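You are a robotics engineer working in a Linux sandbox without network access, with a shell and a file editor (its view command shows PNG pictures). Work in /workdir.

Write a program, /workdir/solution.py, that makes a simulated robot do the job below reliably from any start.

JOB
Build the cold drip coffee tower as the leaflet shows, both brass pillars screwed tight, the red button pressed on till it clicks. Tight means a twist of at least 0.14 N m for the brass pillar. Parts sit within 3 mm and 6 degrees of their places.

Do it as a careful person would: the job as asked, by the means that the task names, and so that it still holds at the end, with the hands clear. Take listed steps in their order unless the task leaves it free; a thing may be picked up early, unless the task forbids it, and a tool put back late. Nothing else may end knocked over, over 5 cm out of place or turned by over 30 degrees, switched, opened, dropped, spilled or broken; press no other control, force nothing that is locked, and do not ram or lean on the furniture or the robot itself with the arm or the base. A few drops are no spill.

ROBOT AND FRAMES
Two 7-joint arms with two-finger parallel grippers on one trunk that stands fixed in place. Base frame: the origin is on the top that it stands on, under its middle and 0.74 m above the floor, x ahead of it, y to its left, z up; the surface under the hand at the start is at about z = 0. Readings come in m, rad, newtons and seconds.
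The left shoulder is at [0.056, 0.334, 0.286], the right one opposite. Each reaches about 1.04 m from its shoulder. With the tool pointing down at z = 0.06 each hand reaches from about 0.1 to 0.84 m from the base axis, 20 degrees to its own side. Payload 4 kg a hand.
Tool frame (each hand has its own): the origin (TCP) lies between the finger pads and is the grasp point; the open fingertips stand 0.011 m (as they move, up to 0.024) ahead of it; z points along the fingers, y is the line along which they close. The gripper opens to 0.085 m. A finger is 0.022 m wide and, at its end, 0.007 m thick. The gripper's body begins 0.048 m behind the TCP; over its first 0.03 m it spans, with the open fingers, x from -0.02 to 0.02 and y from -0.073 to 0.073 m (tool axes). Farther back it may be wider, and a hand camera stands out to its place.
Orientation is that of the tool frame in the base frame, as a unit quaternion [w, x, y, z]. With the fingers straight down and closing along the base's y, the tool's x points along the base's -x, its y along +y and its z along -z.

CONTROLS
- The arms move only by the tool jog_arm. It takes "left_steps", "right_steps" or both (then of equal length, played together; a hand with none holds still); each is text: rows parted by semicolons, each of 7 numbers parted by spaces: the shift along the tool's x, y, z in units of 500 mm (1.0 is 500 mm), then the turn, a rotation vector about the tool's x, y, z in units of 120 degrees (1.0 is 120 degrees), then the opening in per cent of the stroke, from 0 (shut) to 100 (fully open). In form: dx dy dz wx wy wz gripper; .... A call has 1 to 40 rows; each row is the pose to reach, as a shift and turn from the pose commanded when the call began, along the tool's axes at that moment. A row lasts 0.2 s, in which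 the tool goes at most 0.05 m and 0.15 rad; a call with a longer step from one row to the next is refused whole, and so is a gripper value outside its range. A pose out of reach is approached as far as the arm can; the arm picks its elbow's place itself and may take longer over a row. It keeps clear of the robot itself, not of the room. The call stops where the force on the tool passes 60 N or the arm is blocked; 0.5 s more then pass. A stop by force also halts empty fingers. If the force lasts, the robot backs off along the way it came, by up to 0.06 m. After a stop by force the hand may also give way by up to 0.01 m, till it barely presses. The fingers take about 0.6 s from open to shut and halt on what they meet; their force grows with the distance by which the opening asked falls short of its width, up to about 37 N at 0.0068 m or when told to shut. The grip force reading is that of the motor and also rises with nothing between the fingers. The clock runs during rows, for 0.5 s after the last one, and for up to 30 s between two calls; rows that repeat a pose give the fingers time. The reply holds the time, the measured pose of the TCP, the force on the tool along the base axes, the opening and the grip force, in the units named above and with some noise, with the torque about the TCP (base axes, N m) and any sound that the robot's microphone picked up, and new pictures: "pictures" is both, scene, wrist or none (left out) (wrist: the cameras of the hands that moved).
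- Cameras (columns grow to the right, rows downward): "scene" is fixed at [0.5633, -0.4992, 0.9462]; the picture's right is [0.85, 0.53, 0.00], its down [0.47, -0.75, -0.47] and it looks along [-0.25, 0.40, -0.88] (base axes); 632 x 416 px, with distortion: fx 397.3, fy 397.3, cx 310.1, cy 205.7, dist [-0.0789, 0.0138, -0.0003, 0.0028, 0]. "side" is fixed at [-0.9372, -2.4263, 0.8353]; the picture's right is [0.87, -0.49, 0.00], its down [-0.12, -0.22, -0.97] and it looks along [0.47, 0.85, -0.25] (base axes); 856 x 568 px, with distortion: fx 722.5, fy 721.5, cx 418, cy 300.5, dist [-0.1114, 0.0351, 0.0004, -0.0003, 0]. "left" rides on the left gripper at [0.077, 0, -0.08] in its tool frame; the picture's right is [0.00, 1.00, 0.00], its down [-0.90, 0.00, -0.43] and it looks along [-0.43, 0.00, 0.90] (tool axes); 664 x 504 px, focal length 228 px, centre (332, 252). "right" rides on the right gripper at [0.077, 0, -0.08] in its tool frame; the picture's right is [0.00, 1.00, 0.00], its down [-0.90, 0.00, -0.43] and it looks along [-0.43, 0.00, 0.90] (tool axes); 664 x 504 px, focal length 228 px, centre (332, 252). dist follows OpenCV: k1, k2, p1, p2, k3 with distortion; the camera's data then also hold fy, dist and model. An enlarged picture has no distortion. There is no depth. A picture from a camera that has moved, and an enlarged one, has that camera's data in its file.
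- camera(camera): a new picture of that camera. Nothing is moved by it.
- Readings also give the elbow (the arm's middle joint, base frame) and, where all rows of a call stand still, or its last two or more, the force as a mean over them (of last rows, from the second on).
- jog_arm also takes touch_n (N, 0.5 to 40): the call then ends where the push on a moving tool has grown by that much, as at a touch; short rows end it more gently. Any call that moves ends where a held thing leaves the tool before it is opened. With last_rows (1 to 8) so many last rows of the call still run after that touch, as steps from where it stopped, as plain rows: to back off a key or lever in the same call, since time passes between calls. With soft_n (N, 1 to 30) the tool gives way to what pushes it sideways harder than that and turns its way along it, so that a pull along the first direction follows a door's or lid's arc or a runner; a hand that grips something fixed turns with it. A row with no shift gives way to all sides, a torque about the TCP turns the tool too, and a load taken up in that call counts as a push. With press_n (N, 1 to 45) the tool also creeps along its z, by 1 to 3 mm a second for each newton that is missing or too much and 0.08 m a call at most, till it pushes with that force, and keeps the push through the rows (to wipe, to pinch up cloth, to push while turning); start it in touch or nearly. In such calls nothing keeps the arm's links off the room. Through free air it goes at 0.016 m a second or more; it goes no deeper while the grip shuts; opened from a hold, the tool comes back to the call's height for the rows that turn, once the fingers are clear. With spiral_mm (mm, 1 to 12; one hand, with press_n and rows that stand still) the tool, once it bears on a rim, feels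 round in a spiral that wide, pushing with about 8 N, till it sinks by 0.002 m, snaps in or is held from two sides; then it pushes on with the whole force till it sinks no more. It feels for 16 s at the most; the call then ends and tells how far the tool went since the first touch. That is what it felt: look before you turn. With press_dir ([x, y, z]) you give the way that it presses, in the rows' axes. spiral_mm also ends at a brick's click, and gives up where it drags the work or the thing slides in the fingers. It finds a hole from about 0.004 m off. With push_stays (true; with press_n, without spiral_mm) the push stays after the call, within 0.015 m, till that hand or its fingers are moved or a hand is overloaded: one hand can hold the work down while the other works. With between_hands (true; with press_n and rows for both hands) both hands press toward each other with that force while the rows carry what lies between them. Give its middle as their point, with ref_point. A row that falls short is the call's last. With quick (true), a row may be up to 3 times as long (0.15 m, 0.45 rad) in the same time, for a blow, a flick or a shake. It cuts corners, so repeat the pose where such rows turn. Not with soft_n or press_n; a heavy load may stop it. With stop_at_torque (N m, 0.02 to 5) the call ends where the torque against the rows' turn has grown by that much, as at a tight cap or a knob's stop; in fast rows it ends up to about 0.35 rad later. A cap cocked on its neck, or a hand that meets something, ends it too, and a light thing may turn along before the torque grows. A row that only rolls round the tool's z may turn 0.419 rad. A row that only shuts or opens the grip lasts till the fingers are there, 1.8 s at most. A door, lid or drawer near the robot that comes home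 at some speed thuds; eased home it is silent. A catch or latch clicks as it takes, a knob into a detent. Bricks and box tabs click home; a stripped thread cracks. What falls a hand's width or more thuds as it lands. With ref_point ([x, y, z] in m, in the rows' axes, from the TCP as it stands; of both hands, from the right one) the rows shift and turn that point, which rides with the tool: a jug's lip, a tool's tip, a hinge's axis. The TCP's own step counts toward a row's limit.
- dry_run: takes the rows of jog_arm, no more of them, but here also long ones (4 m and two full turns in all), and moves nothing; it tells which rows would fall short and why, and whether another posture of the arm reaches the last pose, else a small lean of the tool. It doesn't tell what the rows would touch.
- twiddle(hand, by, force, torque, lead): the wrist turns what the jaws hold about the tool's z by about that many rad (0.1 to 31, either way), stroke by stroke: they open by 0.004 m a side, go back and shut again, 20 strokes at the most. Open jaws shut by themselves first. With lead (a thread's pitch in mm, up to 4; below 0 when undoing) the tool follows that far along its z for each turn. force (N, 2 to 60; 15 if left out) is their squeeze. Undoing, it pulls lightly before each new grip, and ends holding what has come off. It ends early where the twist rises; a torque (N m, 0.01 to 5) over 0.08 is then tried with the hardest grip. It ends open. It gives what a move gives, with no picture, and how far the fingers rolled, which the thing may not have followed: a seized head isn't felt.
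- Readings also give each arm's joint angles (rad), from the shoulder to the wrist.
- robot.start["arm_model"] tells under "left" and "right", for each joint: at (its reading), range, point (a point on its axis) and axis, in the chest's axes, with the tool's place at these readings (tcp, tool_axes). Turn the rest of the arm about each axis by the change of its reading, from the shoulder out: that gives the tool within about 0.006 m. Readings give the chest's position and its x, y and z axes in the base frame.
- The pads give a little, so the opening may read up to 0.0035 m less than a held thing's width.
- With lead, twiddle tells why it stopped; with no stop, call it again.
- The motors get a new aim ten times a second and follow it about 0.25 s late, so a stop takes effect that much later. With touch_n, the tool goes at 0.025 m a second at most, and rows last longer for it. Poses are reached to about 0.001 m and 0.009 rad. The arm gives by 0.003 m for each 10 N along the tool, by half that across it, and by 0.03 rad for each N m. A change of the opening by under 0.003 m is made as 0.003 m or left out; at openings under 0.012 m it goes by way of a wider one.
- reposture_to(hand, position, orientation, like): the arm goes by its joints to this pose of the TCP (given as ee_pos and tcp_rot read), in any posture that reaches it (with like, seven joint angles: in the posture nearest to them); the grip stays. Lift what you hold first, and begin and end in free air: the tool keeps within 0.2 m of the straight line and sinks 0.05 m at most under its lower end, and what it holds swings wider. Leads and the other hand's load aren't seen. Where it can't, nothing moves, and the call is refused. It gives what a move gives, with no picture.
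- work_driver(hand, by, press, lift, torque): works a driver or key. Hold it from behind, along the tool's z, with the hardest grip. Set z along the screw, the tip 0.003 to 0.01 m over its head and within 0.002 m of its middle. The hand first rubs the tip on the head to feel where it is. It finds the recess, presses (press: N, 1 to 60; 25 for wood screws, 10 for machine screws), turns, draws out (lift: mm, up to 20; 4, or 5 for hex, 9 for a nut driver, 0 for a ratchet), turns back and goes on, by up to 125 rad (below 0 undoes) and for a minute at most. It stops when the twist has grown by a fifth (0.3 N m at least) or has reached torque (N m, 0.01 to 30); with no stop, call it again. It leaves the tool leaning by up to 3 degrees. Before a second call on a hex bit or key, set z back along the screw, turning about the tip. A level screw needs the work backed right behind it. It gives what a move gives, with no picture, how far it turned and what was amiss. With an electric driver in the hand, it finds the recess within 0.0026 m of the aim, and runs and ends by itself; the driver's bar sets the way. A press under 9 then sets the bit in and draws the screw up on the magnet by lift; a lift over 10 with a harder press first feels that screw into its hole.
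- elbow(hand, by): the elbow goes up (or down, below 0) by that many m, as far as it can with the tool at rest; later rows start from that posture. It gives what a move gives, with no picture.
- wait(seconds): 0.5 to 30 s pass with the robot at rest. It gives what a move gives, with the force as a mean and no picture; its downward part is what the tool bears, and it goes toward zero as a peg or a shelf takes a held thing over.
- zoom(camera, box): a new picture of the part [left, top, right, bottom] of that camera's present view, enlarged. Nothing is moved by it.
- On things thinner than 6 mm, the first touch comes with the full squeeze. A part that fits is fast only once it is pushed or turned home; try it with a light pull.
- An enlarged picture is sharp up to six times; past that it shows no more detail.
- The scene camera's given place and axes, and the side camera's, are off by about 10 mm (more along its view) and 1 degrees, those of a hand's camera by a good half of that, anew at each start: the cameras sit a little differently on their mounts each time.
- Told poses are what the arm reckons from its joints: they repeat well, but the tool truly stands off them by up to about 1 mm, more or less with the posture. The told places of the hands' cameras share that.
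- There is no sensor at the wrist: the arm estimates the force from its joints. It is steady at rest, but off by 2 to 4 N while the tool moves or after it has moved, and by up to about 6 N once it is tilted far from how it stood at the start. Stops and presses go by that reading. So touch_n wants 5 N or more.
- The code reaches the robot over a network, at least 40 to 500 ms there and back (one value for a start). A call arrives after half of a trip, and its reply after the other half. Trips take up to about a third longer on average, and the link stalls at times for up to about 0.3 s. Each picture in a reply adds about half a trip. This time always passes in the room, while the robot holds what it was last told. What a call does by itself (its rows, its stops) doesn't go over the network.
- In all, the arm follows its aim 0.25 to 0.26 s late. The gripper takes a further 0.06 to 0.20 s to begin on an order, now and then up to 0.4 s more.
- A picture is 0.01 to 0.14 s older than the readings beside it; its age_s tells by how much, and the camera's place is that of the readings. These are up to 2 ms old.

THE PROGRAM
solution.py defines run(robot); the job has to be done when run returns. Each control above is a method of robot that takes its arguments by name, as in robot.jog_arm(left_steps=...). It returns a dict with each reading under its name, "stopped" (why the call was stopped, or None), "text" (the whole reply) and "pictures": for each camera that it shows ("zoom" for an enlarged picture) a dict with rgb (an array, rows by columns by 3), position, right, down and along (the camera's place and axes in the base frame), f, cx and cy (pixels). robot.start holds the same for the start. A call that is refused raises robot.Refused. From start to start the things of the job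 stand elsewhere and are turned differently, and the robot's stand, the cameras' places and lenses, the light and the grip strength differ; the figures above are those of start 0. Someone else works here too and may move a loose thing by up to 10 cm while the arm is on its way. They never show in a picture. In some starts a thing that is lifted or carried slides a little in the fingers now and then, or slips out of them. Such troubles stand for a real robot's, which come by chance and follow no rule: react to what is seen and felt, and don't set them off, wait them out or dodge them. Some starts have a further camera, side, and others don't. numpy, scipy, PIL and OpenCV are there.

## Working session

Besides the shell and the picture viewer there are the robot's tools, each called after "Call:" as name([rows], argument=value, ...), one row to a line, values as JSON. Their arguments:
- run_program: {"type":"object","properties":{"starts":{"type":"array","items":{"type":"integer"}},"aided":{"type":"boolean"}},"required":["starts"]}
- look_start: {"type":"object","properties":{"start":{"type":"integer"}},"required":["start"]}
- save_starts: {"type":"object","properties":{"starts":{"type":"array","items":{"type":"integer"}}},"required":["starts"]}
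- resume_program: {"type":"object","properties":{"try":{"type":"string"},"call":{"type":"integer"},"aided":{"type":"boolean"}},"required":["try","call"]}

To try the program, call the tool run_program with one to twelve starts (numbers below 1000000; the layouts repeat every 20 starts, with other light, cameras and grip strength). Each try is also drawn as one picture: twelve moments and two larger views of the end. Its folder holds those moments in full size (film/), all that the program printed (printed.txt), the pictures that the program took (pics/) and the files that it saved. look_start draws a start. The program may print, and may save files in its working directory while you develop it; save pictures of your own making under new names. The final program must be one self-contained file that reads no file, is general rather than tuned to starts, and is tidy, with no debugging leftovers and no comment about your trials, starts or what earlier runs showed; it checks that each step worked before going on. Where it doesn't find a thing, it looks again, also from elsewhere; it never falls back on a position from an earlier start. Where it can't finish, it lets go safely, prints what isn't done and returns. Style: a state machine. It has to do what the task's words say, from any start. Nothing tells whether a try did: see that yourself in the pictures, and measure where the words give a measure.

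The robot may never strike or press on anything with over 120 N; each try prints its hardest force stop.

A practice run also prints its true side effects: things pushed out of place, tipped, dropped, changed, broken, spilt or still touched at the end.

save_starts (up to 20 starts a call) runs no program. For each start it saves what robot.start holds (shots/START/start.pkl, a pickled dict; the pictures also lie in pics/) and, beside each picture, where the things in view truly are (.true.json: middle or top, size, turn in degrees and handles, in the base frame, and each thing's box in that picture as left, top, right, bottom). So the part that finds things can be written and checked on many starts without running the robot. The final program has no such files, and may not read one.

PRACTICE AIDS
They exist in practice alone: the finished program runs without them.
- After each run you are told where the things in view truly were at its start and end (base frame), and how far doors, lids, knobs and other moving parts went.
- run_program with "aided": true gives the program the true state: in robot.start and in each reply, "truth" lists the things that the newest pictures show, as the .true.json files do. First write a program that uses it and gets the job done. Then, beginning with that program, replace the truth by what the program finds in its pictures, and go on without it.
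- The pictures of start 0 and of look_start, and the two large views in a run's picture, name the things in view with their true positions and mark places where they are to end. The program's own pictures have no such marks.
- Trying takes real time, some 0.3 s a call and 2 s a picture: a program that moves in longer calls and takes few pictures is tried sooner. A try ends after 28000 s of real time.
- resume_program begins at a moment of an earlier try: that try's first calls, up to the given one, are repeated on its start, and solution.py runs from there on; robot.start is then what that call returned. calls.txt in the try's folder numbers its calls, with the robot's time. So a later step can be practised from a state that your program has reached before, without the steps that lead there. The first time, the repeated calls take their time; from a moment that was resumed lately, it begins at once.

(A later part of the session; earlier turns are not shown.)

```bash
cd /workdir; cat src/c_shapes.py src/c_sparts.py; cat dev/mock.py dev/mock_all.py dev/why.py dev/tail_log.py
```

```text
# -------------------------------------------------------------------- shapes

FULL_OPENING = 0.0853


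def finger_reach(opening):
    """How far the finger tips stand ahead of the TCP."""
    return 0.0105 + np.sqrt(0.0575 ** 2 - (0.037 - (FULL_OPENING - opening) / 2) ** 2) - 0.044


def gripper_blocks(opening):
    """Convex blocks (as corners in the tool frame) that cover the gripper as its camera sees it."""
    y, z = opening / 2 / MM, finger_reach(opening) / MM
    slabs = [(11.6, [(y - 0.3, z), (y + 7.2, z), (y + 7.2, z - 38), (y - 0.3, z - 38)]),
             (8.5, [(y + 6, z - 5), (y + 14.5, z - 7), (y + 14.5, z - 40), (y + 6, z - 40)]),
             (14.5, [(y + 0.5, z - 36), (y + 15, z - 33), (y + 34, z - 48), (y + 0.5, z - 48)]),
             (20.5, [(y + 0.5, z - 47), (y + 36, z - 47), (y + 36, z - 62), (40, -90), (5, -90)])]
    blocks = [[(x, side * b, c) for x in (-half, half) for b, c in corners]
              for half, corners in slabs for side in (1, -1)]
    blocks.append([(x, b, c) for x, c in ((-12, -47), (12, -47), (38, -72), (-38, -72)) for b in (-32, 32)])
    return [np.array(block) * MM for block in blocks]


def hand_boxes(opening):
    """Boxes (middles and half sizes in the tool frame) that hold all of the hand; the first four are a finger."""
    y, z = opening / 2 / MM, finger_reach(opening) / MM
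    finger = [(-11.5, 11.5, y, y + 7.2, z - 38, z), (-8.5, 8.5, y, y + 14.5, z - 40, z - 5),
              (-15, 15, y, y + 34, z - 48, z - 31), (-21, 21, y, y + 36, z - 62, z - 47)]
    mirrored = [(a, b, -d, -c, e, f) for a, b, c, d, e, f in finger]
    body = [(-21, 21, -65 - y / 4, 65 + y / 4, -100, -48), (-38, 38, -38, 38, -150, -68),
            (36, 99, -15, 15, -127, -84), (35, 82, -45, 45, -175, -140), (-47, 47, -47, 47, -350, -140)]
    bounds = np.reshape(finger + mirrored + body, (-1, 3, 2)) * MM
    return bounds.mean(axis=2), np.diff(bounds, axis=2)[:, :, 0] / 2


def box_corners(middles, halves):
    return middles[:, None] + halves[:, None] * (2 * np.array(list(np.ndindex(2, 2, 2))) - 1)


def hand_corners(pose, opening):
    return pose.apply(box_corners(*hand_boxes(opening)).reshape(-1, 3))


def finger_tips(pose, opening):
    """The height of the lowest corner of the finger tips."""
    return hand_corners(pose, opening).reshape(-1, 8, 3)[[0, 4], :, 2].min()


def swept(flat, angles):
    """Points or directions given as (radial, axial), swung round the z axis by the angles."""
    flat, angles = np.broadcast_arrays(np.asarray(flat, float), np.asarray(angles, float)[..., None])
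    angles = angles[..., 0]
    return np.stack([flat[..., 0] * np.cos(angles), flat[..., 0] * np.sin(angles), flat[..., 1]], axis=-1)


def spread(length, spacing, least=1):
    """Evenly spaced shares (0 to 1) of a length."""
    count = max(least, int(round(length / spacing)))
    return (np.arange(count) + 0.5) / count


def some(rows, count):
    """At most so many of the rows, taken evenly."""
    return rows[np.linspace(0, len(rows) - 1, min(count, len(rows))).astype(int)]


class Lathe:
    """A turned surface: its outline is a run of radius, height (mm) with the material on its left."""

    def __init__(self, *outline, at=0):
        self.outline = np.reshape(outline, (-1, 2)) * MM
        self.at = EX * at * MM
        self.starts, self.runs = self.outline[:-1], np.diff(self.outline, axis=0)
        self.normals = unit(self.runs[:, ::-1] * [1, -1])

    def creases(self):
        """Along the sharp edges: point, tangent and the normals of the two faces that meet there."""
        for corner, before, after in zip(self.starts[1:], self.normals, self.normals[1:]):
            if before @ after < 0.95:
                angles = 2 * np.pi * spread(corner[0] + 0.012, 0.001)
                yield np.stack([swept(corner, angles) + self.at, swept((1, 0), angles + np.pi / 2),
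                                swept(before, angles), swept(after, angles)], axis=1)

    def limbs(self, eye):
        """The same along the lines where the round faces turn away from the eye."""
        x, y, z = eye - self.at
        for start, run, normal in zip(self.starts, self.runs, self.normals):
            if normal[0] < 0.3 or norm(run) < 0.003:
                continue
            cosine = (start[0] - normal[1] * (z - start[1]) / normal[0]) / max(np.hypot(x, y), 1e-6)
            if abs(cosine) < 0.97:
                angles = np.arctan2(y, x) + np.arccos(cosine) * np.array([[1], [-1]])
                points = swept(start + spread(min(norm(run), 0.048), 0.003)[:, None] * run, angles) + self.at
                rows = np.broadcast_arrays(points, swept(unit(run), angles), *[swept(normal, angles)] * 2)
                yield np.stack(rows, axis=2).reshape(-1, 4, 3)

    def faces(self):
        """Points all over the surface, with their normals."""
        for start, run, normal in zip(self.starts, self.runs, self.normals):
            for share in spread(norm(run), 0.005, least=int(norm(run) > 0.002)):
                place = start + share * run
                angles = 2 * np.pi * spread(2 * np.pi * place[0], 0.005, least=6)
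                yield np.stack([swept(place, angles) + self.at, swept(normal, angles)], axis=1)

    def blocks(self, points, eye):
        """Whether the surface lies between each of the points and the eye."""
        p, d = (points - self.at).T[:, :, None], (eye - points).T[:, :, None]
        (r, z), (dr, dz) = self.starts.T, self.runs.T
        u, v = r * dz + (p[2] - z) * dr, d[2] * dr
        a = (d[0] ** 2 + d[1] ** 2) * dz ** 2 - v ** 2 + 1e-30
        b = (p[0] * d[0] + p[1] * d[1]) * dz ** 2 - u * v
        gap = (u * d[0] - v * p[0]) ** 2 + (u * d[1] - v * p[1]) ** 2 - (dz * (p[0] * d[1] - p[1] * d[0])) ** 2
        hit = np.zeros(gap.shape, bool)
        for sign in (1, -1):
            t = (sign * dz * np.sqrt(np.abs(gap)) - b) / a
            x, y, height = p + np.clip(t, 0, 1) * d
            beside = np.hypot(np.hypot(x, y) - r - dr / 2, height - z - dz / 2)
            hit |= (gap >= 0) & (t > 0) & (t < 1) & (beside <= np.hypot(dr, dz) / 2)
        return hit.any(axis=1)


class Slab:
    """A board, given in mm, with round holes (place along it, radius)."""

    def __init__(self, length, width, thickness, holes=()):
        self.half = np.array([length, width, thickness]) * MM / 2
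        self.middle = UP * self.half[2]
        self.holes = np.reshape(holes, (-1, 2)) * MM
        self.spacing = self.half.max() / 13

    def creases(self):
        for along, a, b in ((EX, EY, UP), (EY, UP, EX), (UP, EX, EY)):
            shares = 2 * spread(2 * along @ self.half, self.spacing) - 1
            for first, second in ((a, b), (b, -a), (-a, -b), (-b, a)):
                points = self.middle + (first + second + shares[:, None] * along) * self.half
                yield np.stack(np.broadcast_arrays(points, along, first, second), axis=1)
        top = 2 * self.half[2] / MM
        for at, r in self.holes / MM:
            yield from Lathe(r + 1, top, r, top, r, 0, r + 1, 0, at=at).creases()

    def limbs(self, eye):
        return ()

    def faces(self):
        for normal, a, b in ((EX, EY, UP), (EY, UP, EX), (UP, EX, EY)):
            s, t = (2 * spread(2 * axis @ self.half, 1.2 * self.spacing) - 1 for axis in (a, b))
            grid = (s[:, None, None] * a + t[:, None] * b).reshape(-1, 3)
            for side in (normal, -normal):
                points = self.middle + (grid + side) * self.half
                yield np.stack(np.broadcast_arrays(points[~self._in_hole(points).any(axis=1)], side), axis=1)

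    def blocks(self, points, eye):
        d = eye - points + 1e-12
        ends = (self.middle + self.half * [[[1]], [[-1]]] - points) / d
        enter, leave = np.maximum(ends.min(axis=0).max(axis=1), 0), np.minimum(ends.max(axis=0).min(axis=1), 1)
        through = self._in_hole(points + enter[:, None] * d) & self._in_hole(points + leave[:, None] * d)
        return (enter < leave) & ~through.any(axis=1)

    def _in_hole(self, points):
        return np.hypot(points[:, :1] - self.holes[:, 0], points[:, 1:2]) < self.holes[:, 1]


class Shape:
    """The form of a thing in its own frame: z up from the middle of its underside."""

    def __init__(self, *bodies, clear=False):
        self.bodies, self.clear = bodies, clear
        self.creases = np.concatenate([rows for body in bodies for rows in body.creases()])
        self.faces = np.concatenate([rows for body in bodies for rows in body.faces()])
        self.clouds = [np.concatenate([rows[:, 0] for rows in (*body.creases(), *body.faces())]) for body in bodies]
        self.points = np.concatenate(self.clouds)
        self.height = self.points[:, 2].max()
        self.radius = norm(self.points[:, :2]).max()
        self.middle = UP * self.height / 2
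        self.size = norm(self.points - self.middle).max()
        self.round = isinstance(bodies[0], Lathe)

    def blocks(self, points, eye):
        return np.any([body.blocks(points, eye) for body in self.bodies], axis=0)

    def outside(self, points):
        """How far the points lie beside the shape's outline, seen along its axis."""
        if self.round:
            return norm(points[..., :2]) - self.radius
        return np.max(np.abs(points[..., :2]) - self.bodies[0].half[:2], axis=-1)

    def edges(self, eye):
        """The edges that the eye sees: points, tangents, outward directions and how surely each shows."""
        rows = np.concatenate([self.creases] + [rows for body in self.bodies for rows in body.limbs(eye)])
        points, tangents, first, second = rows.transpose(1, 0, 2)
        outward = unit(first + second)
        facing = np.sum(rows[:, 2:] * unit(eye - points)[:, None], axis=2)
        bend = np.sum(first * second, axis=1)
        weights = np.where(facing.min(axis=1) < 1e-3, 1.0, np.where(bend < 0.3, 0.5, 0.25))
        hidden = self.blocks(points + 0.15 * MM * outward, eye)
        weights = np.where(hidden, 0.25 * (self.clear & (bend < 0.3)), weights)
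        return [a[weights > 0] for a in (points, tangents, outward, weights)]

    def skin(self, eye):
        """Points on the faces that the eye sees."""
        points, normals = self.faces.transpose(1, 0, 2)
        points = some((points + 0.15 * MM * normals)[np.sum(normals * unit(eye - points), axis=1) > 0.3], 60)
        return points[~self.blocks(points, eye)]

    def fallen_tilts(self):
        """The tilts from upright in which the shape can lie on a flat top."""
        if not self.round:
            return []
        outline = self.bodies[0].outline
        corners = np.vstack([outline, outline * [-1, 1]]) - [0, self.faces[:, 0, 2].mean()]
        corners = corners[ConvexHull(corners).vertices]
        tilts = []
        for a, b in zip(corners, np.roll(corners, -1, axis=0)):
            along = unit(b - a)
            if along[1] > -1e-6 and along[0] < 0.999 and norm(b - a) > 0.007 and a @ along < 0.002 > -b @ along:
                tilts.append(abs(np.arctan2(along[1], along[0])))
        return tilts


SPAN = 58
SHAPES = {
    "leaflet": Shape(Slab(297, 420, 1)),
    "mat": Shape(Slab(230, 290, 8)),
    "socket": Shape(Lathe(0, 0, 11.5, 0, 11.5, 24, 3, 24, 3, 1, 0, 1)),
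    "stand": Shape(Lathe(0, 0, 11.5, 0, 11.5, 24, 2.65, 24, 2.65, 83.3, 1.45, 85, 0, 85)),
    "ring": Shape(Lathe(0, 0, 14.1, 0, 14.1, 12, 5.4, 12, 5.4, 1, 0, 1)),
    "base": Shape(Slab(156.8, 88, 18), Lathe(35, 18, 33.5, 18, 33.5, 20.3, 30.4, 20.3, 30.4, 18, 29, 18),
                  *[Lathe(10, 18, 8.9, 18, 8.9, 99.5, 8.3, 100, 4, 100, 4, 119.2, 3, 121, 0, 121, at=x)
                    for x in (-SPAN, SPAN)]),
    "coaster": Shape(Lathe(0, 0, 28.2, 0, 29, 0.8, 29, 9, 26, 9, 25.5, 6.2, 0, 6.2)),
    "carafe": Shape(Lathe(0, 0, 23.6, 0, 24.6, 1, 24.6, 4.5, 28, 10, 28, 36.4, 21.5, 49, 21.5, 56, 19, 56, 19, 50,
                          25.5, 37, 25.5, 9, 22.7, 4, 0, 4), clear=True),
    "collar": Shape(Lathe(12, 0, 16.5, 0, 17.9, 1.4, 17.9, 6, 23, 6, 23, 14, 6.9, 14, 6.9, 0, 12, 0)),
    "deck": Shape(Slab(152, 60, 8, [(0, 21.2), (-SPAN, 4.5), (SPAN, 4.5)])),
    "pillar": Shape(Lathe(0, 18, 4.35, 18, 4.35, 0, 9, 0, 9, 65.8, 8, 66.8, 4, 66.8, 4, 86, 3.1, 87, 0, 87)),
    "chamber": Shape(Lathe(0, 0, 18.8, 0, 20.5, 2, 20.5, 14, 26, 14, 26, 18, 21, 18, 21, 52, 18.5, 52, 18.5, 4,
                           0, 4), clear=True),
    "filter": Shape(Lathe(0, 0, 16, 0, 17, 1, 17, 4, 2.45, 4, 2.45, 32, 5, 32, 6, 33, 6, 43, 4.8, 44, 0, 44)),
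    "spreader": Shape(Lathe(0, 5, 13.5, 5, 13.5, 0, 16.3, 0, 17.8, 1.5, 17.8, 6, 23, 6, 23, 13, 22, 14, 0, 14)),
    "finial": Shape(Lathe(0, 14, 4.35, 14, 4.35, 0, 8.5, 0, 9, 0.5, 9, 13.6, 8, 19, 3, 23, 0, 23)),
    "seat": Shape(Lathe(0, 0, 3, 0, 5, 2, 5, 12, 19.5, 12, 20.7, 13.3, 20.7, 22.2, 27, 22.2, 27, 26.2, 10, 26.2,
                        10, 39, 8.8, 40, 4.2, 40, 3.2, 38.5, 3.2, 20, 0, 20)),
    "rod": Shape(Lathe(0, 0, 1.45, 0, 2.65, 1.4, 2.65, 83.3, 1.45, 85, 0, 85)),
    "tank": Shape(Lathe(20, 0, 27, 0, 29, 2, 29, 46, 26.9, 46, 26.9, 4, 10.8, 4, 10.8, 0, 20, 0), clear=True),
    "lid": Shape(Lathe(12, 6, 22, 6, 22, 0, 24.8, 0, 25.9, 1.4, 25.9, 7, 29, 7, 29, 10.4, 9.8, 10.4, 9.8, 20.4,
                       4.4, 20.4, 3.4, 19.4, 3.4, 7, 4.4, 6, 12, 6)),
    "button": Shape(Lathe(0, 10, 2.9, 10, 2.9, 0, 8, 0, 8, 8.7, 7, 10, 8, 11.2, 8, 14, 6, 16, 0, 16)),
}

# Each kind's colour (lightness, red against green, green against blue) in the shade and in the sheen,
# and how far it may stray from the line between them.
GREY = (0.065, 0.02)
BLACK = (4.15, *GREY), (4.5, *GREY), (0.22, 0.05, 0.04)
WALNUT = (4.4, 0.232, 0.125), (4.95, 0.185, 0.06), (0.18, 0.045, 0.025)
WOOD = (4.7, 0.215, 0.16), (5.0, 0.215, 0.155), (0.3, 0.04, 0.035)
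COLOURS = {
    "leaflet": ((5.3, 0.08, 0.04), (5.5, 0.08, 0.04), (0.2, 0.04, 0.04)),
    "mat": ((4.9, *GREY), (5.1, *GREY), (0.25, 0.04, 0.03)),
    "socket": ((4.65, *GREY), (5.0, *GREY), (0.25, 0.04, 0.03)),
    "stand": ((4.65, *GREY), (5.0, *GREY), (0.25, 0.04, 0.03)),
    "ring": ((4.75, *GREY), (5.1, *GREY), (0.25, 0.04, 0.03)),
    "base": ((4.35, *GREY), (4.7, *GREY), (0.2, 0.04, 0.035)),
    "coaster": ((4.9, 0.275, 0.22), (5.2, 0.265, 0.21), (0.25, 0.04, 0.03)),
    "carafe": ((4.85, 0.07, 0.06), (5.15, 0.07, 0.06), (0.25, 0.07, 0.05)),
    "collar": ((4.65, 0.68, 0.175), (5.0, 0.68, 0.175), (0.3, 0.14, 0.07)),
    "deck": WALNUT,
    "pillar": ((4.45, 0.2, 0.28), (4.85, 0.25, 0.42), (0.4, 0.07, 0.09)),
    "chamber": ((4.45, 0.37, 0.25), (4.75, 0.37, 0.25), (0.25, 0.1, 0.08)),
    "filter": ((4.9, *GREY), (5.4, *GREY), (0.35, 0.05, 0.04)),
    "spreader": ((5.45, 0.078, 0.035), (5.6, 0.078, 0.035), (0.2, 0.05, 0.04)),
    "finial": BLACK,
    "seat": BLACK,
    "rod": ((4.6, 0.085, 0.045), (5.2, 0.07, 0.03), (0.3, 0.06, 0.05)),
    "tank": ((4.5, -0.1, -0.045), (4.85, -0.1, -0.045), (0.3, 0.1, 0.06)),
    "lid": WALNUT,
    "button": ((4.4, 0.64, 0.04), (4.75, 0.6, 0.04), (0.35, 0.2, 0.07)),
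}
"""kinematic mock: planning only"""
exec(open('/workdir/dev/common.py').read())
def _q(R): x,y,z,w=Rotation.from_matrix(R).as_quat(); return [w,x,y,z]
class Mock:
    class Refused(Exception): pass
    def __init__(s,start):
        s.start=start; chest=Pose(start['chest position'],np.transpose(start['chest axes']))
        s.ch={h:Chain(start['arm_model'][h],chest) for h in('left','right')}; s.q={h:np.array(start[h+'_joint angles']) for h in s.ch}; s.w={h:start[h+'_grip_width'] for h in s.ch}
        s.P={h:Pose(start[h+'_ee_pos'],Rotation.from_quat(np.roll(start[h+'_tcp_rot'],-1)).as_matrix()) for h in s.ch}; s.rows=0; s.b=None
    def reply(s,text='',stopped=None):
        o=dict(text=text,stopped=stopped)
        for h in s.ch: o.update({h+'_ee_pos':s.P[h].p,h+'_tcp_rot':_q(s.P[h].R),h+'_joint angles':s.q[h],h+'_grip_width':s.w[h],h+'_wrist_force':[0,0,0]})
        return o
    def jog_arm(s,**k):
        h='left' if 'left_steps' in k else 'right'; R=np.array([r.split() for r in k[h+'_steps'].split(';')],float); s.rows+=len(R)
        assert len(R)<=40; d=np.diff(np.vstack([np.zeros(7),R]),axis=0); assert norm(d[:,:3]).max()*.5<=.0501,'long row'
        P=[s.P[h]*Pose(r[:3]*.5,turn(r[3:6]*np.radians(120))) for r in R]
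        assert max(norm(turn_vector(a.R.T@b.R)) for a,b in zip([s.P[h]]+P,P))<=.1501,'long turn'
        Q=s.ch[h].follow(s.q[h],P)
        if Q is None or s.ch[h].margin(Q).min()<0: print('   MOCK: cannot follow',h,None if Q is None else Q[np.argmin(s.ch[h].margin(Q))]); return s.reply(stopped='mock')
        s.q[h],s.P[h]=Q[-1],P[-1]; w=R[-1,6]/100*FULL_OPENING; b=s.b
        s.w[h]=max(w,b.held_width(h))
        return {**s.reply(),'heard':'snap'}
    def twiddle(s,hand,**k): s.w[hand]=.028; return s.reply('twist torque',stopped='the twist at the wrist rose to the torque asked for')
    def elbow(s,hand,by):
        Q=s.ch[hand].rising(s.q[hand]); z=s.ch[hand].forward(Q)[0][:,3,2]; s.q[hand]=Q[np.argmin(abs(z-z[0]-by))]; s.elbows=getattr(s,'elbows',0)+1; return s.reply()
def load_scene(b,S):
    T=lambda k,p,R:Thing(k,Pose(p,R)); s=b.scene; s.fixed=[T(*t) for t in S['fixed']]; s.loose=[T(*t) for t in S['loose']]; s.tower={k:T(*t) for k,t in S['tower'].items()}; s.low,s.high=np.array(S['low']),np.array(S['high']); [s.rest(t) for t in s.loose]
def mocked(run,n=None):
    S=list(pickle.load(open(f'/workdir/runs/{run}/snaps.pkl','rb')).values()); S=S[0] if n is None else [s for s in S if len(s['tower'])-1==n][0]
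    C=[c[3] for c in pickle.load(open(f'/workdir/runs/{run}/calls.pkl','rb')) if c[0]<=S['call'] and isinstance(c[3],dict) and 'left_tcp_rot' in c[3]]
    m=Mock({**C[-1],'arm_model':S['arm_model']}); b=Builder(m); m.b=b; load_scene(b,S)
    b.calibrate=lambda:State.CHOOSE
    b.held_width=lambda h: b.plan.width if hasattr(b.plan,'width') and b.arm.side==h else GRIPS[b.step.kind].width*MM if b.step and b.arm.side==h and b.plan else 0
    return b
Arm.look=lambda *a,**k:None
Arm.lower=lambda s,height,step=.002,touch=7:bool(s.go(s.aim.lifted(height+(.004 if step==.002 else 0)-s.aim.p[2])))
fit=lambda t,*a,**k:t
evidence=lambda *a,**k:1
Lookout.recheck=lambda *a:False
Lookout.track_tower=lambda *a:False
Lookout.measure_load=lambda *a,**k:None
Lookout.measure_mate=lambda s,arm,m:s.scene.tower[m.step].pose.apply(m.focus[0])
Lookout.inspect=lambda s,arm,p,w:(p,1)
Lookout.measure_part=lambda *a:None

def _logged(name):
    g=getattr(Builder,name)
    def f(b):
        t0=time.process_time(); o=g(b); dt=time.process_time()-t0
        if name in('approach','carry','set_down','recover','search') and globals().get('VERBOSE',1):
            print(f'  {name} {b.step.name} {b.arm.side} yaw {np.degrees(Pose(R=shortest_turn(b.arm.pose.axis,-UP)@b.arm.pose.R@POINTING_DOWN).yaw):.0f} lean {np.degrees(np.pi-b.arm.pose.tilt):.0f} -> {o.name} [{dt:.1f}s]')
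        return o
    setattr(Builder,name,f)
for _s in State:
    if _s is not State.DONE: _logged(_s.name.lower())
"""mock_all.py [runs..]: plans every layout"""
import sys; _A=sys.argv[1:]
exec(open('/workdir/dev/mock.py').read())
RUNS=_A or ['013_start0']+[r.split('/')[-1] for r in sorted(glob.glob('/workdir/runs/02[01]_start*'))]+[f'019_start{i}' for i in(2,5,9,16)]
import io,contextlib,multiprocessing as mp
def one(r):
    f=io.StringIO(); t0=time.process_time()
    with contextlib.redirect_stdout(f):
        b=mocked(r,0); b.run()
    L=f.getvalue().split('\n'); odd=[l.strip() for l in L if l and not(l.startswith('  ') and 'lean 0 -> ' in l and ('LOCATE' in l or 'ALIGN' in l))]
    return f'{r} rows {b.robot.rows} cpu {time.process_time()-t0:.0f}: '+' | '.join(odd).replace('approach ','a:').replace('carry ','c:').replace(' -> LOCATE','').replace(' -> ALIGN','').replace(' yaw ',' y').replace(' lean ',' L').replace(' left',' l').replace(' right',' r').replace('The tower is built.','OK')
with mp.Pool(2) as p:
    for o in p.imap(one,RUNS): print(o,flush=True)
"""why.py RUN STEP : reasons of route failures in that step"""
import sys,collections; _A=sys.argv[1:]
exec(open('/workdir/dev/mock.py').read())
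C=collections.Counter(); VERBOSE=0
def follows(self,posture,poses):
    Q=self.arm.chain.follow(posture,poses); tag=f'{self.arm.side[0]} {np.round(poses[0].p,2)}->{np.round(poses[-1].p,2)}'
    if Q is None: C[tag,'lost']+=1; return None
    m=self.arm.chain.margin(Q)
    if not(m.min()>min(.06,self.arm.chain.margin(posture)-.01) and m[-1]>.06):
        q=Q[np.argmin(m)]; L=self.arm.chain.limits; C[tag,'J%d'%(1+np.argmin(np.minimum(q-L[:,0],L[:,1]-q)))]+=1; return None
    f=self.links_free(Q)
    if not f.all():
        links=link_balls(self.arm.chain.forward(Q[~f][:1])[0])[:,2:]
        g=[self.tree.query(links)[0],(self.walls-links[...,:2]).min(axis=2),links[...,2],self.ball_tree.query(links)[0]-LINK_RADIUS]
        k=np.argmin([x.min() for x in g]); C[tag,['things','wall','table','robot'][k]+str(np.round(self.balls[self.ball_tree.query(links)[1][0,np.argmin(g[3])]],2) if k==3 else '')]+=1; return None
    return Q[-1]
Room.follows=follows; _r=Room._rows
def rows(self,*a):
    o=_r(self,*a)
    if o: C['rows ok','']+=1
    return o
Room._rows=rows; _g=grips; _p=placings
def grips(room,part,lean): o=_g(room,part,lean); C[f'grips {room.arm.side} {np.degrees(lean):.0f} n={len(o)}','']+=1; return o
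def placings(room,*a): o=_p(room,*a); C[f'placings {room.arm.side} n={len(o)}','']+=1; return o
b=mocked(_A[0],0)
for name in('approach','carry','set_down'):
    def f(name=name):
        C.clear(); q=[a.posture for a in b.arms]
        try: return getattr(Builder,name)(b)
        finally:
            if b.step.name==_A[1]:
                print(name,b.arm.side,np.round(b.part.middle,2),'q',np.round(q[b.arm.side=='left'],1)); print('   '+'; '.join(f'{k[0]} {k[1]} x{n}' for k,n in (list(C.items()) if len(C)<14 else C.most_common(14))))
                if name!='approach' and len(_A)<3: sys.exit()
    setattr(b,name,f)
b.run()
# ======== dev only ========
import pickle, time, traceback, resource
np.set_printoptions(precision=2,suppress=True,linewidth=200)
cv2.setNumThreads(1)
_LOG=open('log.txt','w',buffering=1)
def log(*a): print(*a,file=_LOG)
def _mm(p): return np.round(np.array(p)*1000,1)
def _t(t): return f'{t.kind}{_mm(t.pose.p)} lean{np.round(np.degrees(t.pose.axis[:2]),1)}'+('' if t.shape.round else f' yaw {np.degrees(t.pose.yaw):.1f}')
_KEYS=('time:','chest ','left_','right_','left joints','right joints')
class Rec:
    def __init__(s,r): s.r=r; s.start=r.start; s.Refused=r.Refused; s.calls=[]; s.n=globals().get('CALL0',0); s.g={}; s.t=0; s.save('start',{},r.start)
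    def save(s,n,k,o): s.calls.append((s.n,n,k,{**o,'pictures':{c:{a:b for a,b in p.items() if a!='rgb'} for c,p in o.get('pictures',{}).items()}}))
    def __getattr__(s,n):
        def f(**k):
            s.n+=1
            try: o=getattr(s.r,n)(**k)
            except s.Refused as e: log(f'  #{s.n} {n} REFUSED {e}'); s.calls.append((s.n,n,k,str(e))); raise
            s.save(n,k,o); s.t=o.get('time',s.t)
            side=k.get('hand') or ('left' if 'left_steps' in k else 'right')
            extra=' | '.join(l for l in o['text'].split('\n') if l and not l.startswith(_KEYS)) if n not in('zoom','camera') else ''
            extra=extra.replace('the force on the tool changed by as much as was asked; the commanded pose now lies on the row\'s line, as far along as the tool got','TOUCH')
            opts={a:b for a,b in k.items() if not a.endswith('_steps')}
            if n not in('zoom','camera'):
                gf=o[side+'_gripper_force']
                if s.g.get(side,0)>8 and gf<0.7*s.g[side] and any(a.load for a in _B[0].arms): extra+=f' GRIPDIP {s.g[side]}->{gf}'
                s.g[side]=gf
            if n not in('zoom','camera') and (extra or opts or o['stopped']):
                log(f'  #{s.n} t{s.t} {n} {opts} p{_mm(o[side+"_ee_pos"])} F{o[side+"_wrist_force"]} w{o[side+"_grip_width"]*1000:.1f} g{o[side+"_gripper_force"]} {extra}')
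            return o
        return f
def _ov(v,things,others,focus=None):
    im=(255*np.clip(v.rgb*v.gain/255,0,1)**.7).astype(np.uint8)[:,:,::-1].copy()
    for t in things:
        p,_,w=seen_edges(v,t,[o for o in others if o.shape is not t.shape or norm(o.pose.p-t.pose.p)>.012],focus)
        for (a,b),ww in zip(v.project(t.pose.apply(p))-.5,w): cv2.circle(im,(int(a*16),int(b*16)),20,(0,255,0) if ww>.9 else (255,255,0) if ww>.4 else (255,0,255),-1,cv2.LINE_AA,4)
    return im
_FITS=[]; _PIC=[0]; _pic=Arm.picture
def _picture(s,*a,**k):
    p=_pic(s,*a,**k); _PIC[0]+=1; return p
Arm.picture=_picture; _look=Arm.look
def _lookf(s,*a,**k):
    v=_look(s,*a,**k); v.serial=_PIC[0]-1; v.gain=s.gain; return v
Arm.look=_lookf
def _keep(who,thing,out,views,leeway,others,focus):
    T=lambda t:(t.kind,t.pose.p,t.pose.R)
    _FITS.append(dict(n=_B[0].robot.n,who=who,thing=T(thing),out=T(out),leeway=leeway,others=[T(t) for t in others],focus=focus,views=[(v.serial,v.camera.p,v.camera.R,v.gain,cv2.imencode('.png',np.uint16(np.minimum(v.free,6)*1e4))[1].tobytes()) for v in views]))
_LF=[]; _fit=fit; _B=[]; _DEPTH=[0]
def fit(thing,views,leeway,others=(),focus=None):
    out=_fit(thing,views,leeway,others,focus); import sys; who=sys._getframe(1).f_code.co_name
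    if who not in('near','is_gone'):
        b=_B[0]; d=out.pose.p-thing.pose.p; e=[round(float(evidence(out,[v],others,focus)),2) for v in views]
        if who!='measure_load' or not _LF: _keep(who,thing,out,views,leeway,others,focus)
        if who=='measure_load': _LF.append((out,e,views,others)); return out
        log(f'  fit#{b.robot.n} {who} {_t(out)} d{_mm(d)} tool-d{_mm(d@b.arm.pose.R)} ev{e}')
        cv2.imwrite(f'f{b.robot.n:03d}_{who}_{thing.kind}{len(_DEPTH)}.jpg',np.hstack([_ov(v,[out],others,focus) for v in views]),[1,80]); _DEPTH.append(0)
    return out
def _wrap(cls,name,show):
    g=getattr(cls,name)
    def f(s,*a,**k):
        t0=time.time(); o=g(s,*a,**k); m=show(s,o,a)
        if m: log(m,f'[{time.time()-t0:.0f}s]')
        return o
    setattr(cls,name,f)
_wrap(Search,'best',lambda s,o,a:f'  search {s.kind} {o[1]:.2f} '+(_t(o[0]) if o[0] else ''))
_ml=Lookout.measure_load
def ml(s,arm,**k):
    h=arm.held; _LF.clear(); o=_ml(s,arm,**k); n=arm.held; d=n.pose.p-h.pose.p; N=_B[0].robot.n
    log(f'  load#{N} {_t(n)} tool-d{_mm(d@arm.pose.R)} '+' '.join(f'{(t.pose.p-h.pose.p)[2]*1000:.1f}:{e}' for t,e,_,_ in _LF)+(' SLID' if norm(d)>.003 else ''))
    cv2.imwrite(f'f{N:03d}_load_{n.kind}.jpg',np.hstack([_ov(v,[n],_LF[0][3]) for v in _LF[0][2]]),[1,80]); return o
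Lookout.measure_load=ml
_gone=is_gone
def is_gone(t,v,o):
    r=_gone(t,v,o)
    if r: log('  GONE',_t(t))
    return r
_near=Search.near
def near(s,*a,**k):
    import sys; o=_near(s,*a,**k)
    if sys._getframe(1).f_code.co_name not in('best','<listcomp>'): log(f'  near {o[1]:.2f} {_t(o[0])}')
    return o
Search.near=near
def _snap(b):
    T=lambda t:(t.kind,t.pose.p.tolist(),t.pose.R.tolist()); s=b.scene
    return dict(fixed=[T(t) for t in s.fixed],loose=[T(t) for t in s.loose],tower={k:T(t) for k,t in s.tower.items()},low=s.low.tolist(),high=s.high.tolist(),
                arms=[(a.mount.p.tolist(),a.mount.R.tolist(),np.array(a.gain).tolist(),a.asked,a.aim.p.tolist(),a.aim.R.tolist()) for a in b.arms],call=b.robot.n,arm_model={h:{k:np.array(v).tolist() for k,v in m.items()} for h,m in b.robot.start['arm_model'].items()})
_SNAPS={}
def _state(name):
    g=getattr(Builder,name)
    def f(b):
        if name=='choose' and b.scene.tower:
            _SNAPS[b.robot.n]=_snap(b); pickle.dump(_SNAPS,open('snaps.pkl','wb'))
            if len(b.scene.tower)-1>=globals().get('STOP_AFTER',99): return State.DONE
        if name=='calibrate' and 'SNAP' in globals():
            T=lambda k,p,R:Thing(k,Pose(p,R)); s=b.scene; s.fixed=[T(*t) for t in SNAP['fixed']]; s.loose=[T(*t) for t in SNAP['loose']]; s.tower={k:T(*t) for k,t in SNAP['tower'].items()}; s.low,s.high=np.array(SNAP['low']),np.array(SNAP['high'])
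            for t in s.loose: s.rest(t)
            for a,m in zip(b.arms,SNAP['arms']): a.mount=Pose(m[0],m[1]); a.gain=np.array(m[2]); a.asked=m[3]; a.aim=Pose(m[4],m[5]) if len(m)==6 else a.aim
            return State.CHOOSE
        if name not in('choose',): log(f'{"== " if name=="approach" else ""}{name} {b.step.name if b.step else ""} {b.arm.side} #{b.robot.n} t{b.robot.t} real{time.time()-_T0:.0f} cpu{time.process_time():.0f} mb{resource.getrusage(0).ru_maxrss//1000}')
        try: o=g(b)
        except Exception as e: log('  !!',type(e).__name__,e); raise
        if name in('insert','screw','click') and b.arm.load: log('  RESULT',b.step.name,'off',_mm(b.arm.held.pose.p-b.seat.p))
        if name=='approach': log('  plan',b.arm.side,'yaw',round(np.degrees(Pose(R=b.arm.pose.R@POINTING_DOWN).yaw)),'open',round(b.plan.opening*1000),'q',b.arm.posture)
        if name=='pick': log('  grip',round(b.arm.opening*1000,1))
        if name=='carry': log('  yaw',round(np.degrees(Pose(R=b.arm.pose.R@POINTING_DOWN).yaw)),'q',b.arm.posture,'grip',round(b.arm.opening*1000,1))
        return o
    setattr(Builder,name,f)
for _s in State:
    if _s is not State.DONE: _state(_s.name.lower())
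_T0=time.time()
def run(robot):
    r=Rec(robot)
    if 'SNAP' in globals() and 'arm_model' not in r.start: r.start={**r.start,'arm_model':SNAP['arm_model']}
    b=Builder(r); _B.append(b)
    try: b.run()
    except Exception: log(traceback.format_exc()); print(traceback.format_exc()[-600:])
    finally: pickle.dump(r.calls,open('calls.pkl','wb')); pickle.dump(_FITS,open('fits.pkl','wb'))
```

```bash
cd /workdir; cat src/d_vision.py src/e_fit.py
```

```text
# -------------------------------------------------------------------- vision

FAR = 9.0
HAND_CAMERA = Pose((0.077, 0, -0.08), Rotation.from_matrix(
    np.array([[0, 1, 0], [-0.9026, 0, -0.4305], [-0.4305, 0, 0.9026]]).T).as_matrix())

# Edges of one half of the open gripper, in mm along the tool's axes: start, end, dark side, samples.
GRIPPER_EDGES = (
    ((-10.63, 42.65, 1.7), (-10.63, 42.65, -24.4), (0, 1, 0), 14),
    ((-10.63, 42.85, -26.38), (-10.63, 44.45, -26.38), (0, 0, 1), 2),
    ((11.43, 43.97, 4.7), (11.43, 43.97, -24.8), (0, -1, 0), 12),
    ((11.43, 49.13, -5.3), (11.43, 49.13, -24.8), (0, 1, 0), 10),
    ((10.29, 43.65, 8.7), (10.29, 44.65, 8.7), (0, 0, -1), 3),
    ((10.65, 8.86, -48.54), (10.65, 14.33, -48.54), (0, 0, -1), 6),
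    ((10.65, 6.68, -48.86), (10.65, 1.18, -50.34), (0, 0, -1), 5),
    ((10.65, 15.33, -48.94), (10.65, 15.33, -50.54), (0, -1, 0), 3),
)


def sample(image, uv, interpolation=cv2.INTER_LINEAR):
    """The image's values at the pixel places uv (rows by columns by 2)."""
    return cv2.remap(image, (uv - 0.5).astype(np.float32), None, interpolation, borderMode=cv2.BORDER_REPLICATE)


class View:
    """A picture of a hand's camera, with the camera's true place and the hand that is in its way."""

    def __init__(self, picture, mount=None, opening=FULL_OPENING, gain=1.0, robot_blocks=()):
        axes = np.array([picture["right"], picture["down"], picture["along"]], float).T
        self.told = Pose(picture["position"], Rotation.from_matrix(axes).as_matrix())
        self.tool = self.told * HAND_CAMERA.inverse()
        self.camera = self.told * (mount or Pose())
        self.f = float(picture["f"])
        self.centre = np.array([picture["cx"], picture["cy"]], float)
        self.rgb = np.asarray(picture["rgb"])
        self.size = np.array(self.rgb.shape[1::-1])
        self.free = self.depth_before([*map(self.tool.apply, gripper_blocks(opening)), *robot_blocks])
        red, green, blue = cv2.split(np.log(self.rgb * np.float32(gain) + np.float32(25)))
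        tones = cv2.merge([(red + green + blue) / 3, 0.9 * (red - green), 0.6 * (green - blue)])
        self.tones = cv2.GaussianBlur(tones, (0, 0), 0.8)
        slope = norm(self.tones[::4, 2::4] - self.tones[::4, :-2:4]) / 2
        self.grain = float(np.percentile(slope, 40)) + 0.001
        self._tensors = {}

    def project(self, points):
        local = self.camera.local(points)
        return self.centre + self.f * local[..., :2] / np.maximum(local[..., 2:], 1e-3)

    def ray(self, uv):
        flat = (np.asarray(uv, float) - self.centre) / self.f
        return np.concatenate([flat, np.ones(flat.shape[:-1] + (1,))], axis=-1) @ self.camera.R.T

    def pixel_size(self, point):
        return max(self.camera.local(point)[2], 0.03) / self.f

    def shows(self, uv, border=3):
        return np.all((uv > border) & (uv < self.size - border), axis=-1)

    def hides(self, points):
        """Which of the points lie behind the robot."""
        uv = np.clip(self.project(points), 0, self.size - 1).astype(int)
        return self.camera.local(points)[..., 2] > self.free[uv[..., 1], uv[..., 0]]

    def depth_before(self, blocks):
        """For each pixel, how far the camera sees before one of the convex blocks is in the way."""
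        depth = np.full(self.rgb.shape[:2], FAR, np.float32)
        nearest = [float(self.camera.local(corners)[:, 2].min()) for corners in blocks]
        for i in np.argsort(nearest)[::-1]:
            corners = blocks[i][self.camera.local(blocks[i])[:, 2] > 0.01]
            if len(corners) > 2:
                hull = cv2.convexHull(np.clip(self.project(corners), -20000, 20000).astype(np.int32))
                cv2.fillConvexPoly(depth, hull, nearest[i])
        return depth

    def masked(self, thing):
        """The same view, with all left out that lies behind the thing."""
        view = copy.copy(self)
        view.free = np.minimum(self.free, self.depth_before([thing.pose.apply(thing.shape.points)]))
        return view

    def shifted(self, shift):
        view = copy.copy(self)
        view.camera = self.camera.moved(shift)
        return view

    def edge_tensor(self, blur):
        """Per pixel the strength and doubled direction of the edge there, as two bytes."""
        blur = 1.4 ** round(np.log(blur) / np.log(1.4))
        if blur not in self._tensors:
            self._tensors[blur] = edge_tensor(cv2.GaussianBlur(self.tones, (0, 0), blur),
                                              (2.5 * self.grain / blur + 0.012) / np.hypot(blur, 1))
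        return self._tensors[blur]


def edge_tensor(tones, floor):
    gx = cv2.Sobel(tones, cv2.CV_32F, 1, 0, scale=1 / 8)
    gy = cv2.Sobel(tones, cv2.CV_32F, 0, 1, scale=1 / 8)
    total = np.ones((1, 3), np.float32)
    xx, yy, xy = (cv2.transform(a * b, total) for a, b in ((gx, gx), (gy, gy), (gx, gy)))
    power = xx + yy + 1e-12
    strength = np.sqrt(power)
    gain = strength / (strength + np.float32(floor)) / power
    return np.uint8(128.5 + 127 * cv2.merge([(xx - yy) * gain, 2 * xy * gain]))


def likeness(tones, colour):
    """How near (0 to 1) the tones come to a colour."""
    shade, sheen, stray = np.float32(colour)
    offset, run = (tones - shade) / stray, (sheen - shade) / stray
    offset -= np.clip(offset @ run / (run @ run), 0, 1)[..., None] * run
    return np.exp(-0.5 * np.sum(offset ** 2, axis=-1))


def edge_response(tensor, uv, normals):
    """How plainly (-1 to 1) edges with these normals show at the places uv."""
    x, y = normals.T
    first, second = cv2.split((sample(tensor, uv) - np.float32(128)) / 127)
    return first * (x * x - y * y) + second * (2 * x * y)


def image_normals(view, points, tangents):
    uv = view.project(points)
    along = unit(view.project(points + 1e-4 * tangents) - uv)
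    return uv, np.stack([-along[:, 1], along[:, 0]], axis=1)


def find_edges(view, uv, normals, reach, brightening=False):
    """For each place, how far along its normal the likeliest edge lies (pixels), and how plain it is."""
    step = 0.5 if reach < 8 else 1.0
    offsets = np.arange(-np.ceil(reach) - 3, np.ceil(reach) + 3.01, step)
    across = normals[:, None, ::-1] * [-1, 1]
    line = uv[:, None] + offsets[:, None] * normals[:, None]
    profile = sum(sample(view.tones, line + k * across, cv2.INTER_CUBIC) for k in (-1.5, 0, 1.5)) / 3
    span = int(round(1 / step))
    slope = (profile[:, 2 * span:] - profile[:, :-2 * span]) / 2
    slope = np.maximum(slope[:, :, 0], 0) if brightening else norm(slope)
    offsets = offsets[span:-span][1:-1]
    before, here, after = slope[:, :-2], slope[:, 1:-1], slope[:, 2:]
    plain = here ** 2 / (here ** 2 + (2.5 * view.grain) ** 2)
    merit = ((here >= before) & (here > after)) * plain * here ** 0.35 * np.exp(-(offsets / reach) ** 2)
    best = np.argmax(merit, axis=1)[:, None]
    a, b, c, plain, merit = (np.take_along_axis(v, best, 1)[:, 0] for v in (before, here, after, plain, merit))
    found = offsets[best[:, 0]] + step * np.clip(0.5 * (a - c) / np.minimum(a - 2 * b + c, -1e-9), -1, 1)
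    return found, plain * (merit > 0) * (np.abs(found) < 1.5 * reach)


def edge_jacobian(view, points, normals, pivot):
    """How the points move along their image normals with a shift, and a turn about the pivot."""
    local = view.camera.local(points)
    inward = -np.sum(normals * local[:, :2], axis=1) / local[:, 2]
    pull = (np.column_stack([normals, inward]) * view.f / local[:, 2:]) @ view.camera.R.T
    return np.hstack([pull, np.cross(points - pivot, pull)])


def calibrate(views):
    """The camera's offset from its told place, from pictures that show the hand's own open fingers."""
    rows = [(np.array(a) + t * np.subtract(b, a), np.subtract(b, a), dark)
            for a, b, dark, count in GRIPPER_EDGES for t in np.linspace(0, 1, count)]
    half = np.array(rows, float) * MM
    points, tangents, dark = np.concatenate([half, half * [1, -1, 1]]).transpose(1, 0, 2)

    def outline(view, mount):
        view.camera = view.told * mount
        placed = view.tool.apply(points)
        uv, normals = image_normals(view, placed, unit(tangents) @ view.tool.R.T)
        darker = view.project(view.tool.apply(points + 0.1 * dark)) - uv
        return placed, uv, -normals * np.sign(np.sum(darker * normals, axis=1))[:, None]

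    steps = np.arange(-18, 18.1, 1.2) * MM
    shifts = np.stack(np.meshgrid(steps, steps, steps), axis=-1).reshape(-1, 3)
    score = 0
    for view in views:
        placed, _, normals = outline(view, Pose())
        light = cv2.GaussianBlur(view.tones[:, :, 0].copy(), (0, 0), 0.011 * view.f)
        slope = cv2.merge([cv2.Sobel(light, cv2.CV_32F, 1, 0), cv2.Sobel(light, cv2.CV_32F, 0, 1)])
        places = (view.project(placed - (part @ view.told.R.T)[:, None]) for part in np.split(shifts, len(steps)))
        score += view.f * np.concatenate([np.sum(np.sum(sample(slope, uv) * normals, axis=2) * view.shows(uv, 0), axis=1)
                                          for uv in places])
    mount = Pose(shifts[np.argmax(score)])
    for reach in (5, 4, 3, 2, 1.5, 1.2, 1, 1, 1):
        stiffness = np.diag([0, 0, 0] + [(reach / np.radians(1.5)) ** 2] * 3)
        A, b, fitting = stiffness + np.eye(6), stiffness @ np.append(np.zeros(3), -turn_vector(mount.R)), []
        for view in views:
            placed, uv, normals = outline(view, mount)
            pixels = reach * view.f / 228
            found, plain = find_edges(view, uv, normals, pixels, brightening=True)
            weight = plain * view.shows(uv) / (1 + (found / (0.3 * pixels)) ** 2) / 0.3 ** 2
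            J = -edge_jacobian(view, placed, normals, view.camera.p) @ np.kron(np.eye(2), view.told.R)
            A, b = A + J.T @ (J * weight[:, None]), b + J.T @ (weight * found)
            fitting.append(np.mean((np.abs(found) < 0.004 * view.f) & (plain > 0.3)))
        change = np.linalg.solve(A, b)
        mount = Pose(mount.p + change[:3], turn(change[3:]) @ mount.R)
    return mount, float(np.mean(fitting))


def white_balance(view):
    """The gains of red, green and blue that give the table's wood its known colour."""
    table = ground_grid((0.05, -0.5), (0.62, 0.5), 0.01).reshape(-1, 3)
    table = table[view.shows(view.project(table)) & ~view.hides(table)]
    rgb = sample(view.rgb, view.project(table)[None])[0] + 1.0
    warmth = np.log(rgb[:, 0] / rgb[:, 2])
    return np.array([140, 105, 75]) / np.median(rgb[warmth > np.mean(np.percentile(warmth, [15, 90]))], axis=0)


# ------------------------------------------------------------- fitting shapes

SIZE_ERROR = 0.4 * MM


class Thing:
    """A shape at a pose."""

    def __init__(self, kind, pose):
        self.kind, self.shape, self.pose = kind, SHAPES[kind], pose

    @property
    def middle(self):
        return self.pose.apply(self.shape.middle)

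    @property
    def bottom(self):
        return self.pose.apply(self.shape.points)[:, 2].min()

    @property
    def top(self):
        return self.pose.apply(self.shape.points)[:, 2].max()

    def at(self, pose):
        return Thing(self.kind, pose)

    def covers(self, points, eye):
        """Which of the points this thing hides from the eye."""
        rays, middle = eye - points, self.middle - points
        along = np.clip(np.sum(middle * rays, axis=1) / np.sum(rays * rays, axis=1), 0, 1)
        near = norm(middle - along[:, None] * rays) < self.shape.size
        if near.any():
            near[near] = self.shape.blocks(self.pose.local(points[near]), self.pose.local(eye))
        return near


def in_sight(view, points, others):
    """For each point: 1 in plain sight, less behind glass, 0 where it is hidden or out of the picture."""
    sight = 1.0 * (view.shows(view.project(points)) & ~view.hides(points))
    for other in others:
        sight[other.covers(points, view.camera.p)] *= 0.2 * other.shape.clear
    return sight


def seen_edges(view, thing, others=(), focus=None):
    """The thing's edges that the view should show, in the thing's frame: points, tangents, weights.

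    A focus is a point of the thing and a radius; edges beyond it are left out.
    """
    points, tangents, outward, weights = thing.shape.edges(thing.pose.local(view.camera.p))
    weights = weights * in_sight(view, thing.pose.apply(points + 0.3 * MM * outward), others)
    if focus:
        weights = weights * (norm(points - focus[0]) < focus[1])
    return points[weights > 0], tangents[weights > 0], weights[weights > 0]


def snap(thing, views, leeway, others, focus):
    """The shift (in units of the leeway) at which the thing's edges show best, and the step of that search."""
    spans = np.maximum(norm(leeway[:3, :3].T), 1e-9)
    step = max(spans.max() / 5, 0.4 * MM)
    grid = np.meshgrid(*[np.arange(-int(2.2 * span / step), int(2.2 * span / step) + 1) * step / span for span in spans])
    grid = np.stack(grid, axis=-1).reshape(-1, 3)
    score = -0.008 * np.sum(grid ** 2, axis=1)
    for view in views:
        points, tangents, weights = (some(rows, 150) for rows in seen_edges(view, thing, others, focus))
        if len(points) > 3:
            points = thing.pose.apply(points)
            normals = image_normals(view, points, tangents @ thing.pose.R.T)[1]
            tensor = view.edge_tensor(max(1, 0.5 * step / view.pixel_size(points[0])))
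            responses = [edge_response(tensor, view.project(points + shifts[:, None]), normals) @ weights
                         for shifts in np.array_split(grid @ leeway[:3, :3].T, 1 + len(grid) // 500)]
            score += np.concatenate(responses) / (weights.sum() + 10)
    return grid[np.argmax(score)], step


def fit(thing, views, leeway, others=(), focus=None):
    """The thing, moved so that its edges lie on those of the pictures.

    The leeway's columns are the moves (shift, then turn about its middle) that its pose is likely off by.
    The thing may also look a little larger or smaller than its shape says.
    """
    def placed(amounts):
        change = leeway @ amounts
        return thing.at(thing.pose.turned(change[3:], thing.middle).moved(change[:3]))

    shift, step = snap(thing, views, leeway, others, focus)
    moved = np.append(shift, np.zeros(3))
    pixels = [view.pixel_size(thing.middle) for view in views]
    finest = max(1.3 * min(pixels), 0.3 * MM)
    widest = max(1.5 * step, thing.shape.size * norm(leeway[3:].T).max(), finest)
    for width in np.append(np.geomspace(widest, finest, 4), finest):
        A, b, now = np.eye(7), np.append(-moved, 0), placed(moved)
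        pull = b.copy()
        for view, pixel in zip(views, pixels):
            points, tangents, weights = seen_edges(view, now, others, focus)
            if len(points) < 4:
                continue
            points, span = now.pose.apply(points), max(width / pixel, 1.3)
            uv, normals = image_normals(view, points, tangents @ now.pose.R.T)
            found, plain = find_edges(view, uv, normals, span)
            J, swelling = edge_jacobian(view, points, normals, now.middle), points - points.mean(axis=0)
            J = np.column_stack([J @ leeway, np.sum(J[:, :3] * swelling, axis=1) * SIZE_ERROR / norm(swelling).mean()])
            noise = np.hypot(0.5 * span, 0.3 * MM / pixel) * np.sqrt(1 + weights @ plain / 40)
            change = np.zeros(7)
            for _ in range(3):
                trust = weights * plain / (1 + ((found - J @ change) / (0.4 * span)) ** 2) / noise ** 2
                here = J.T @ (J * trust[:, None]), J.T @ (trust * found)
                change = np.linalg.solve(np.eye(7) + here[0], here[1] + pull)
            A, b = A + here[0], b + here[1]
        moved = moved + np.linalg.solve(A, b)[:6]
    return placed(moved)


def leeway_of(shift, tilt=0.0, spin=0.0, axes=np.eye(3), lever=np.zeros(3)):
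    """The leeway of a pose: shifts (m) along the axes, turns (rad) about the first two and the third.

    The lever leads from the point about which the thing turns to its middle.
    """
    leeway = np.kron(np.eye(2), axes) * np.concatenate([np.broadcast_to(shift, 3), np.broadcast_to(tilt, 2), [spin]])
    leeway[:3, 3:] = np.cross(leeway[3:, 3:].T, lever).T
    return leeway
```

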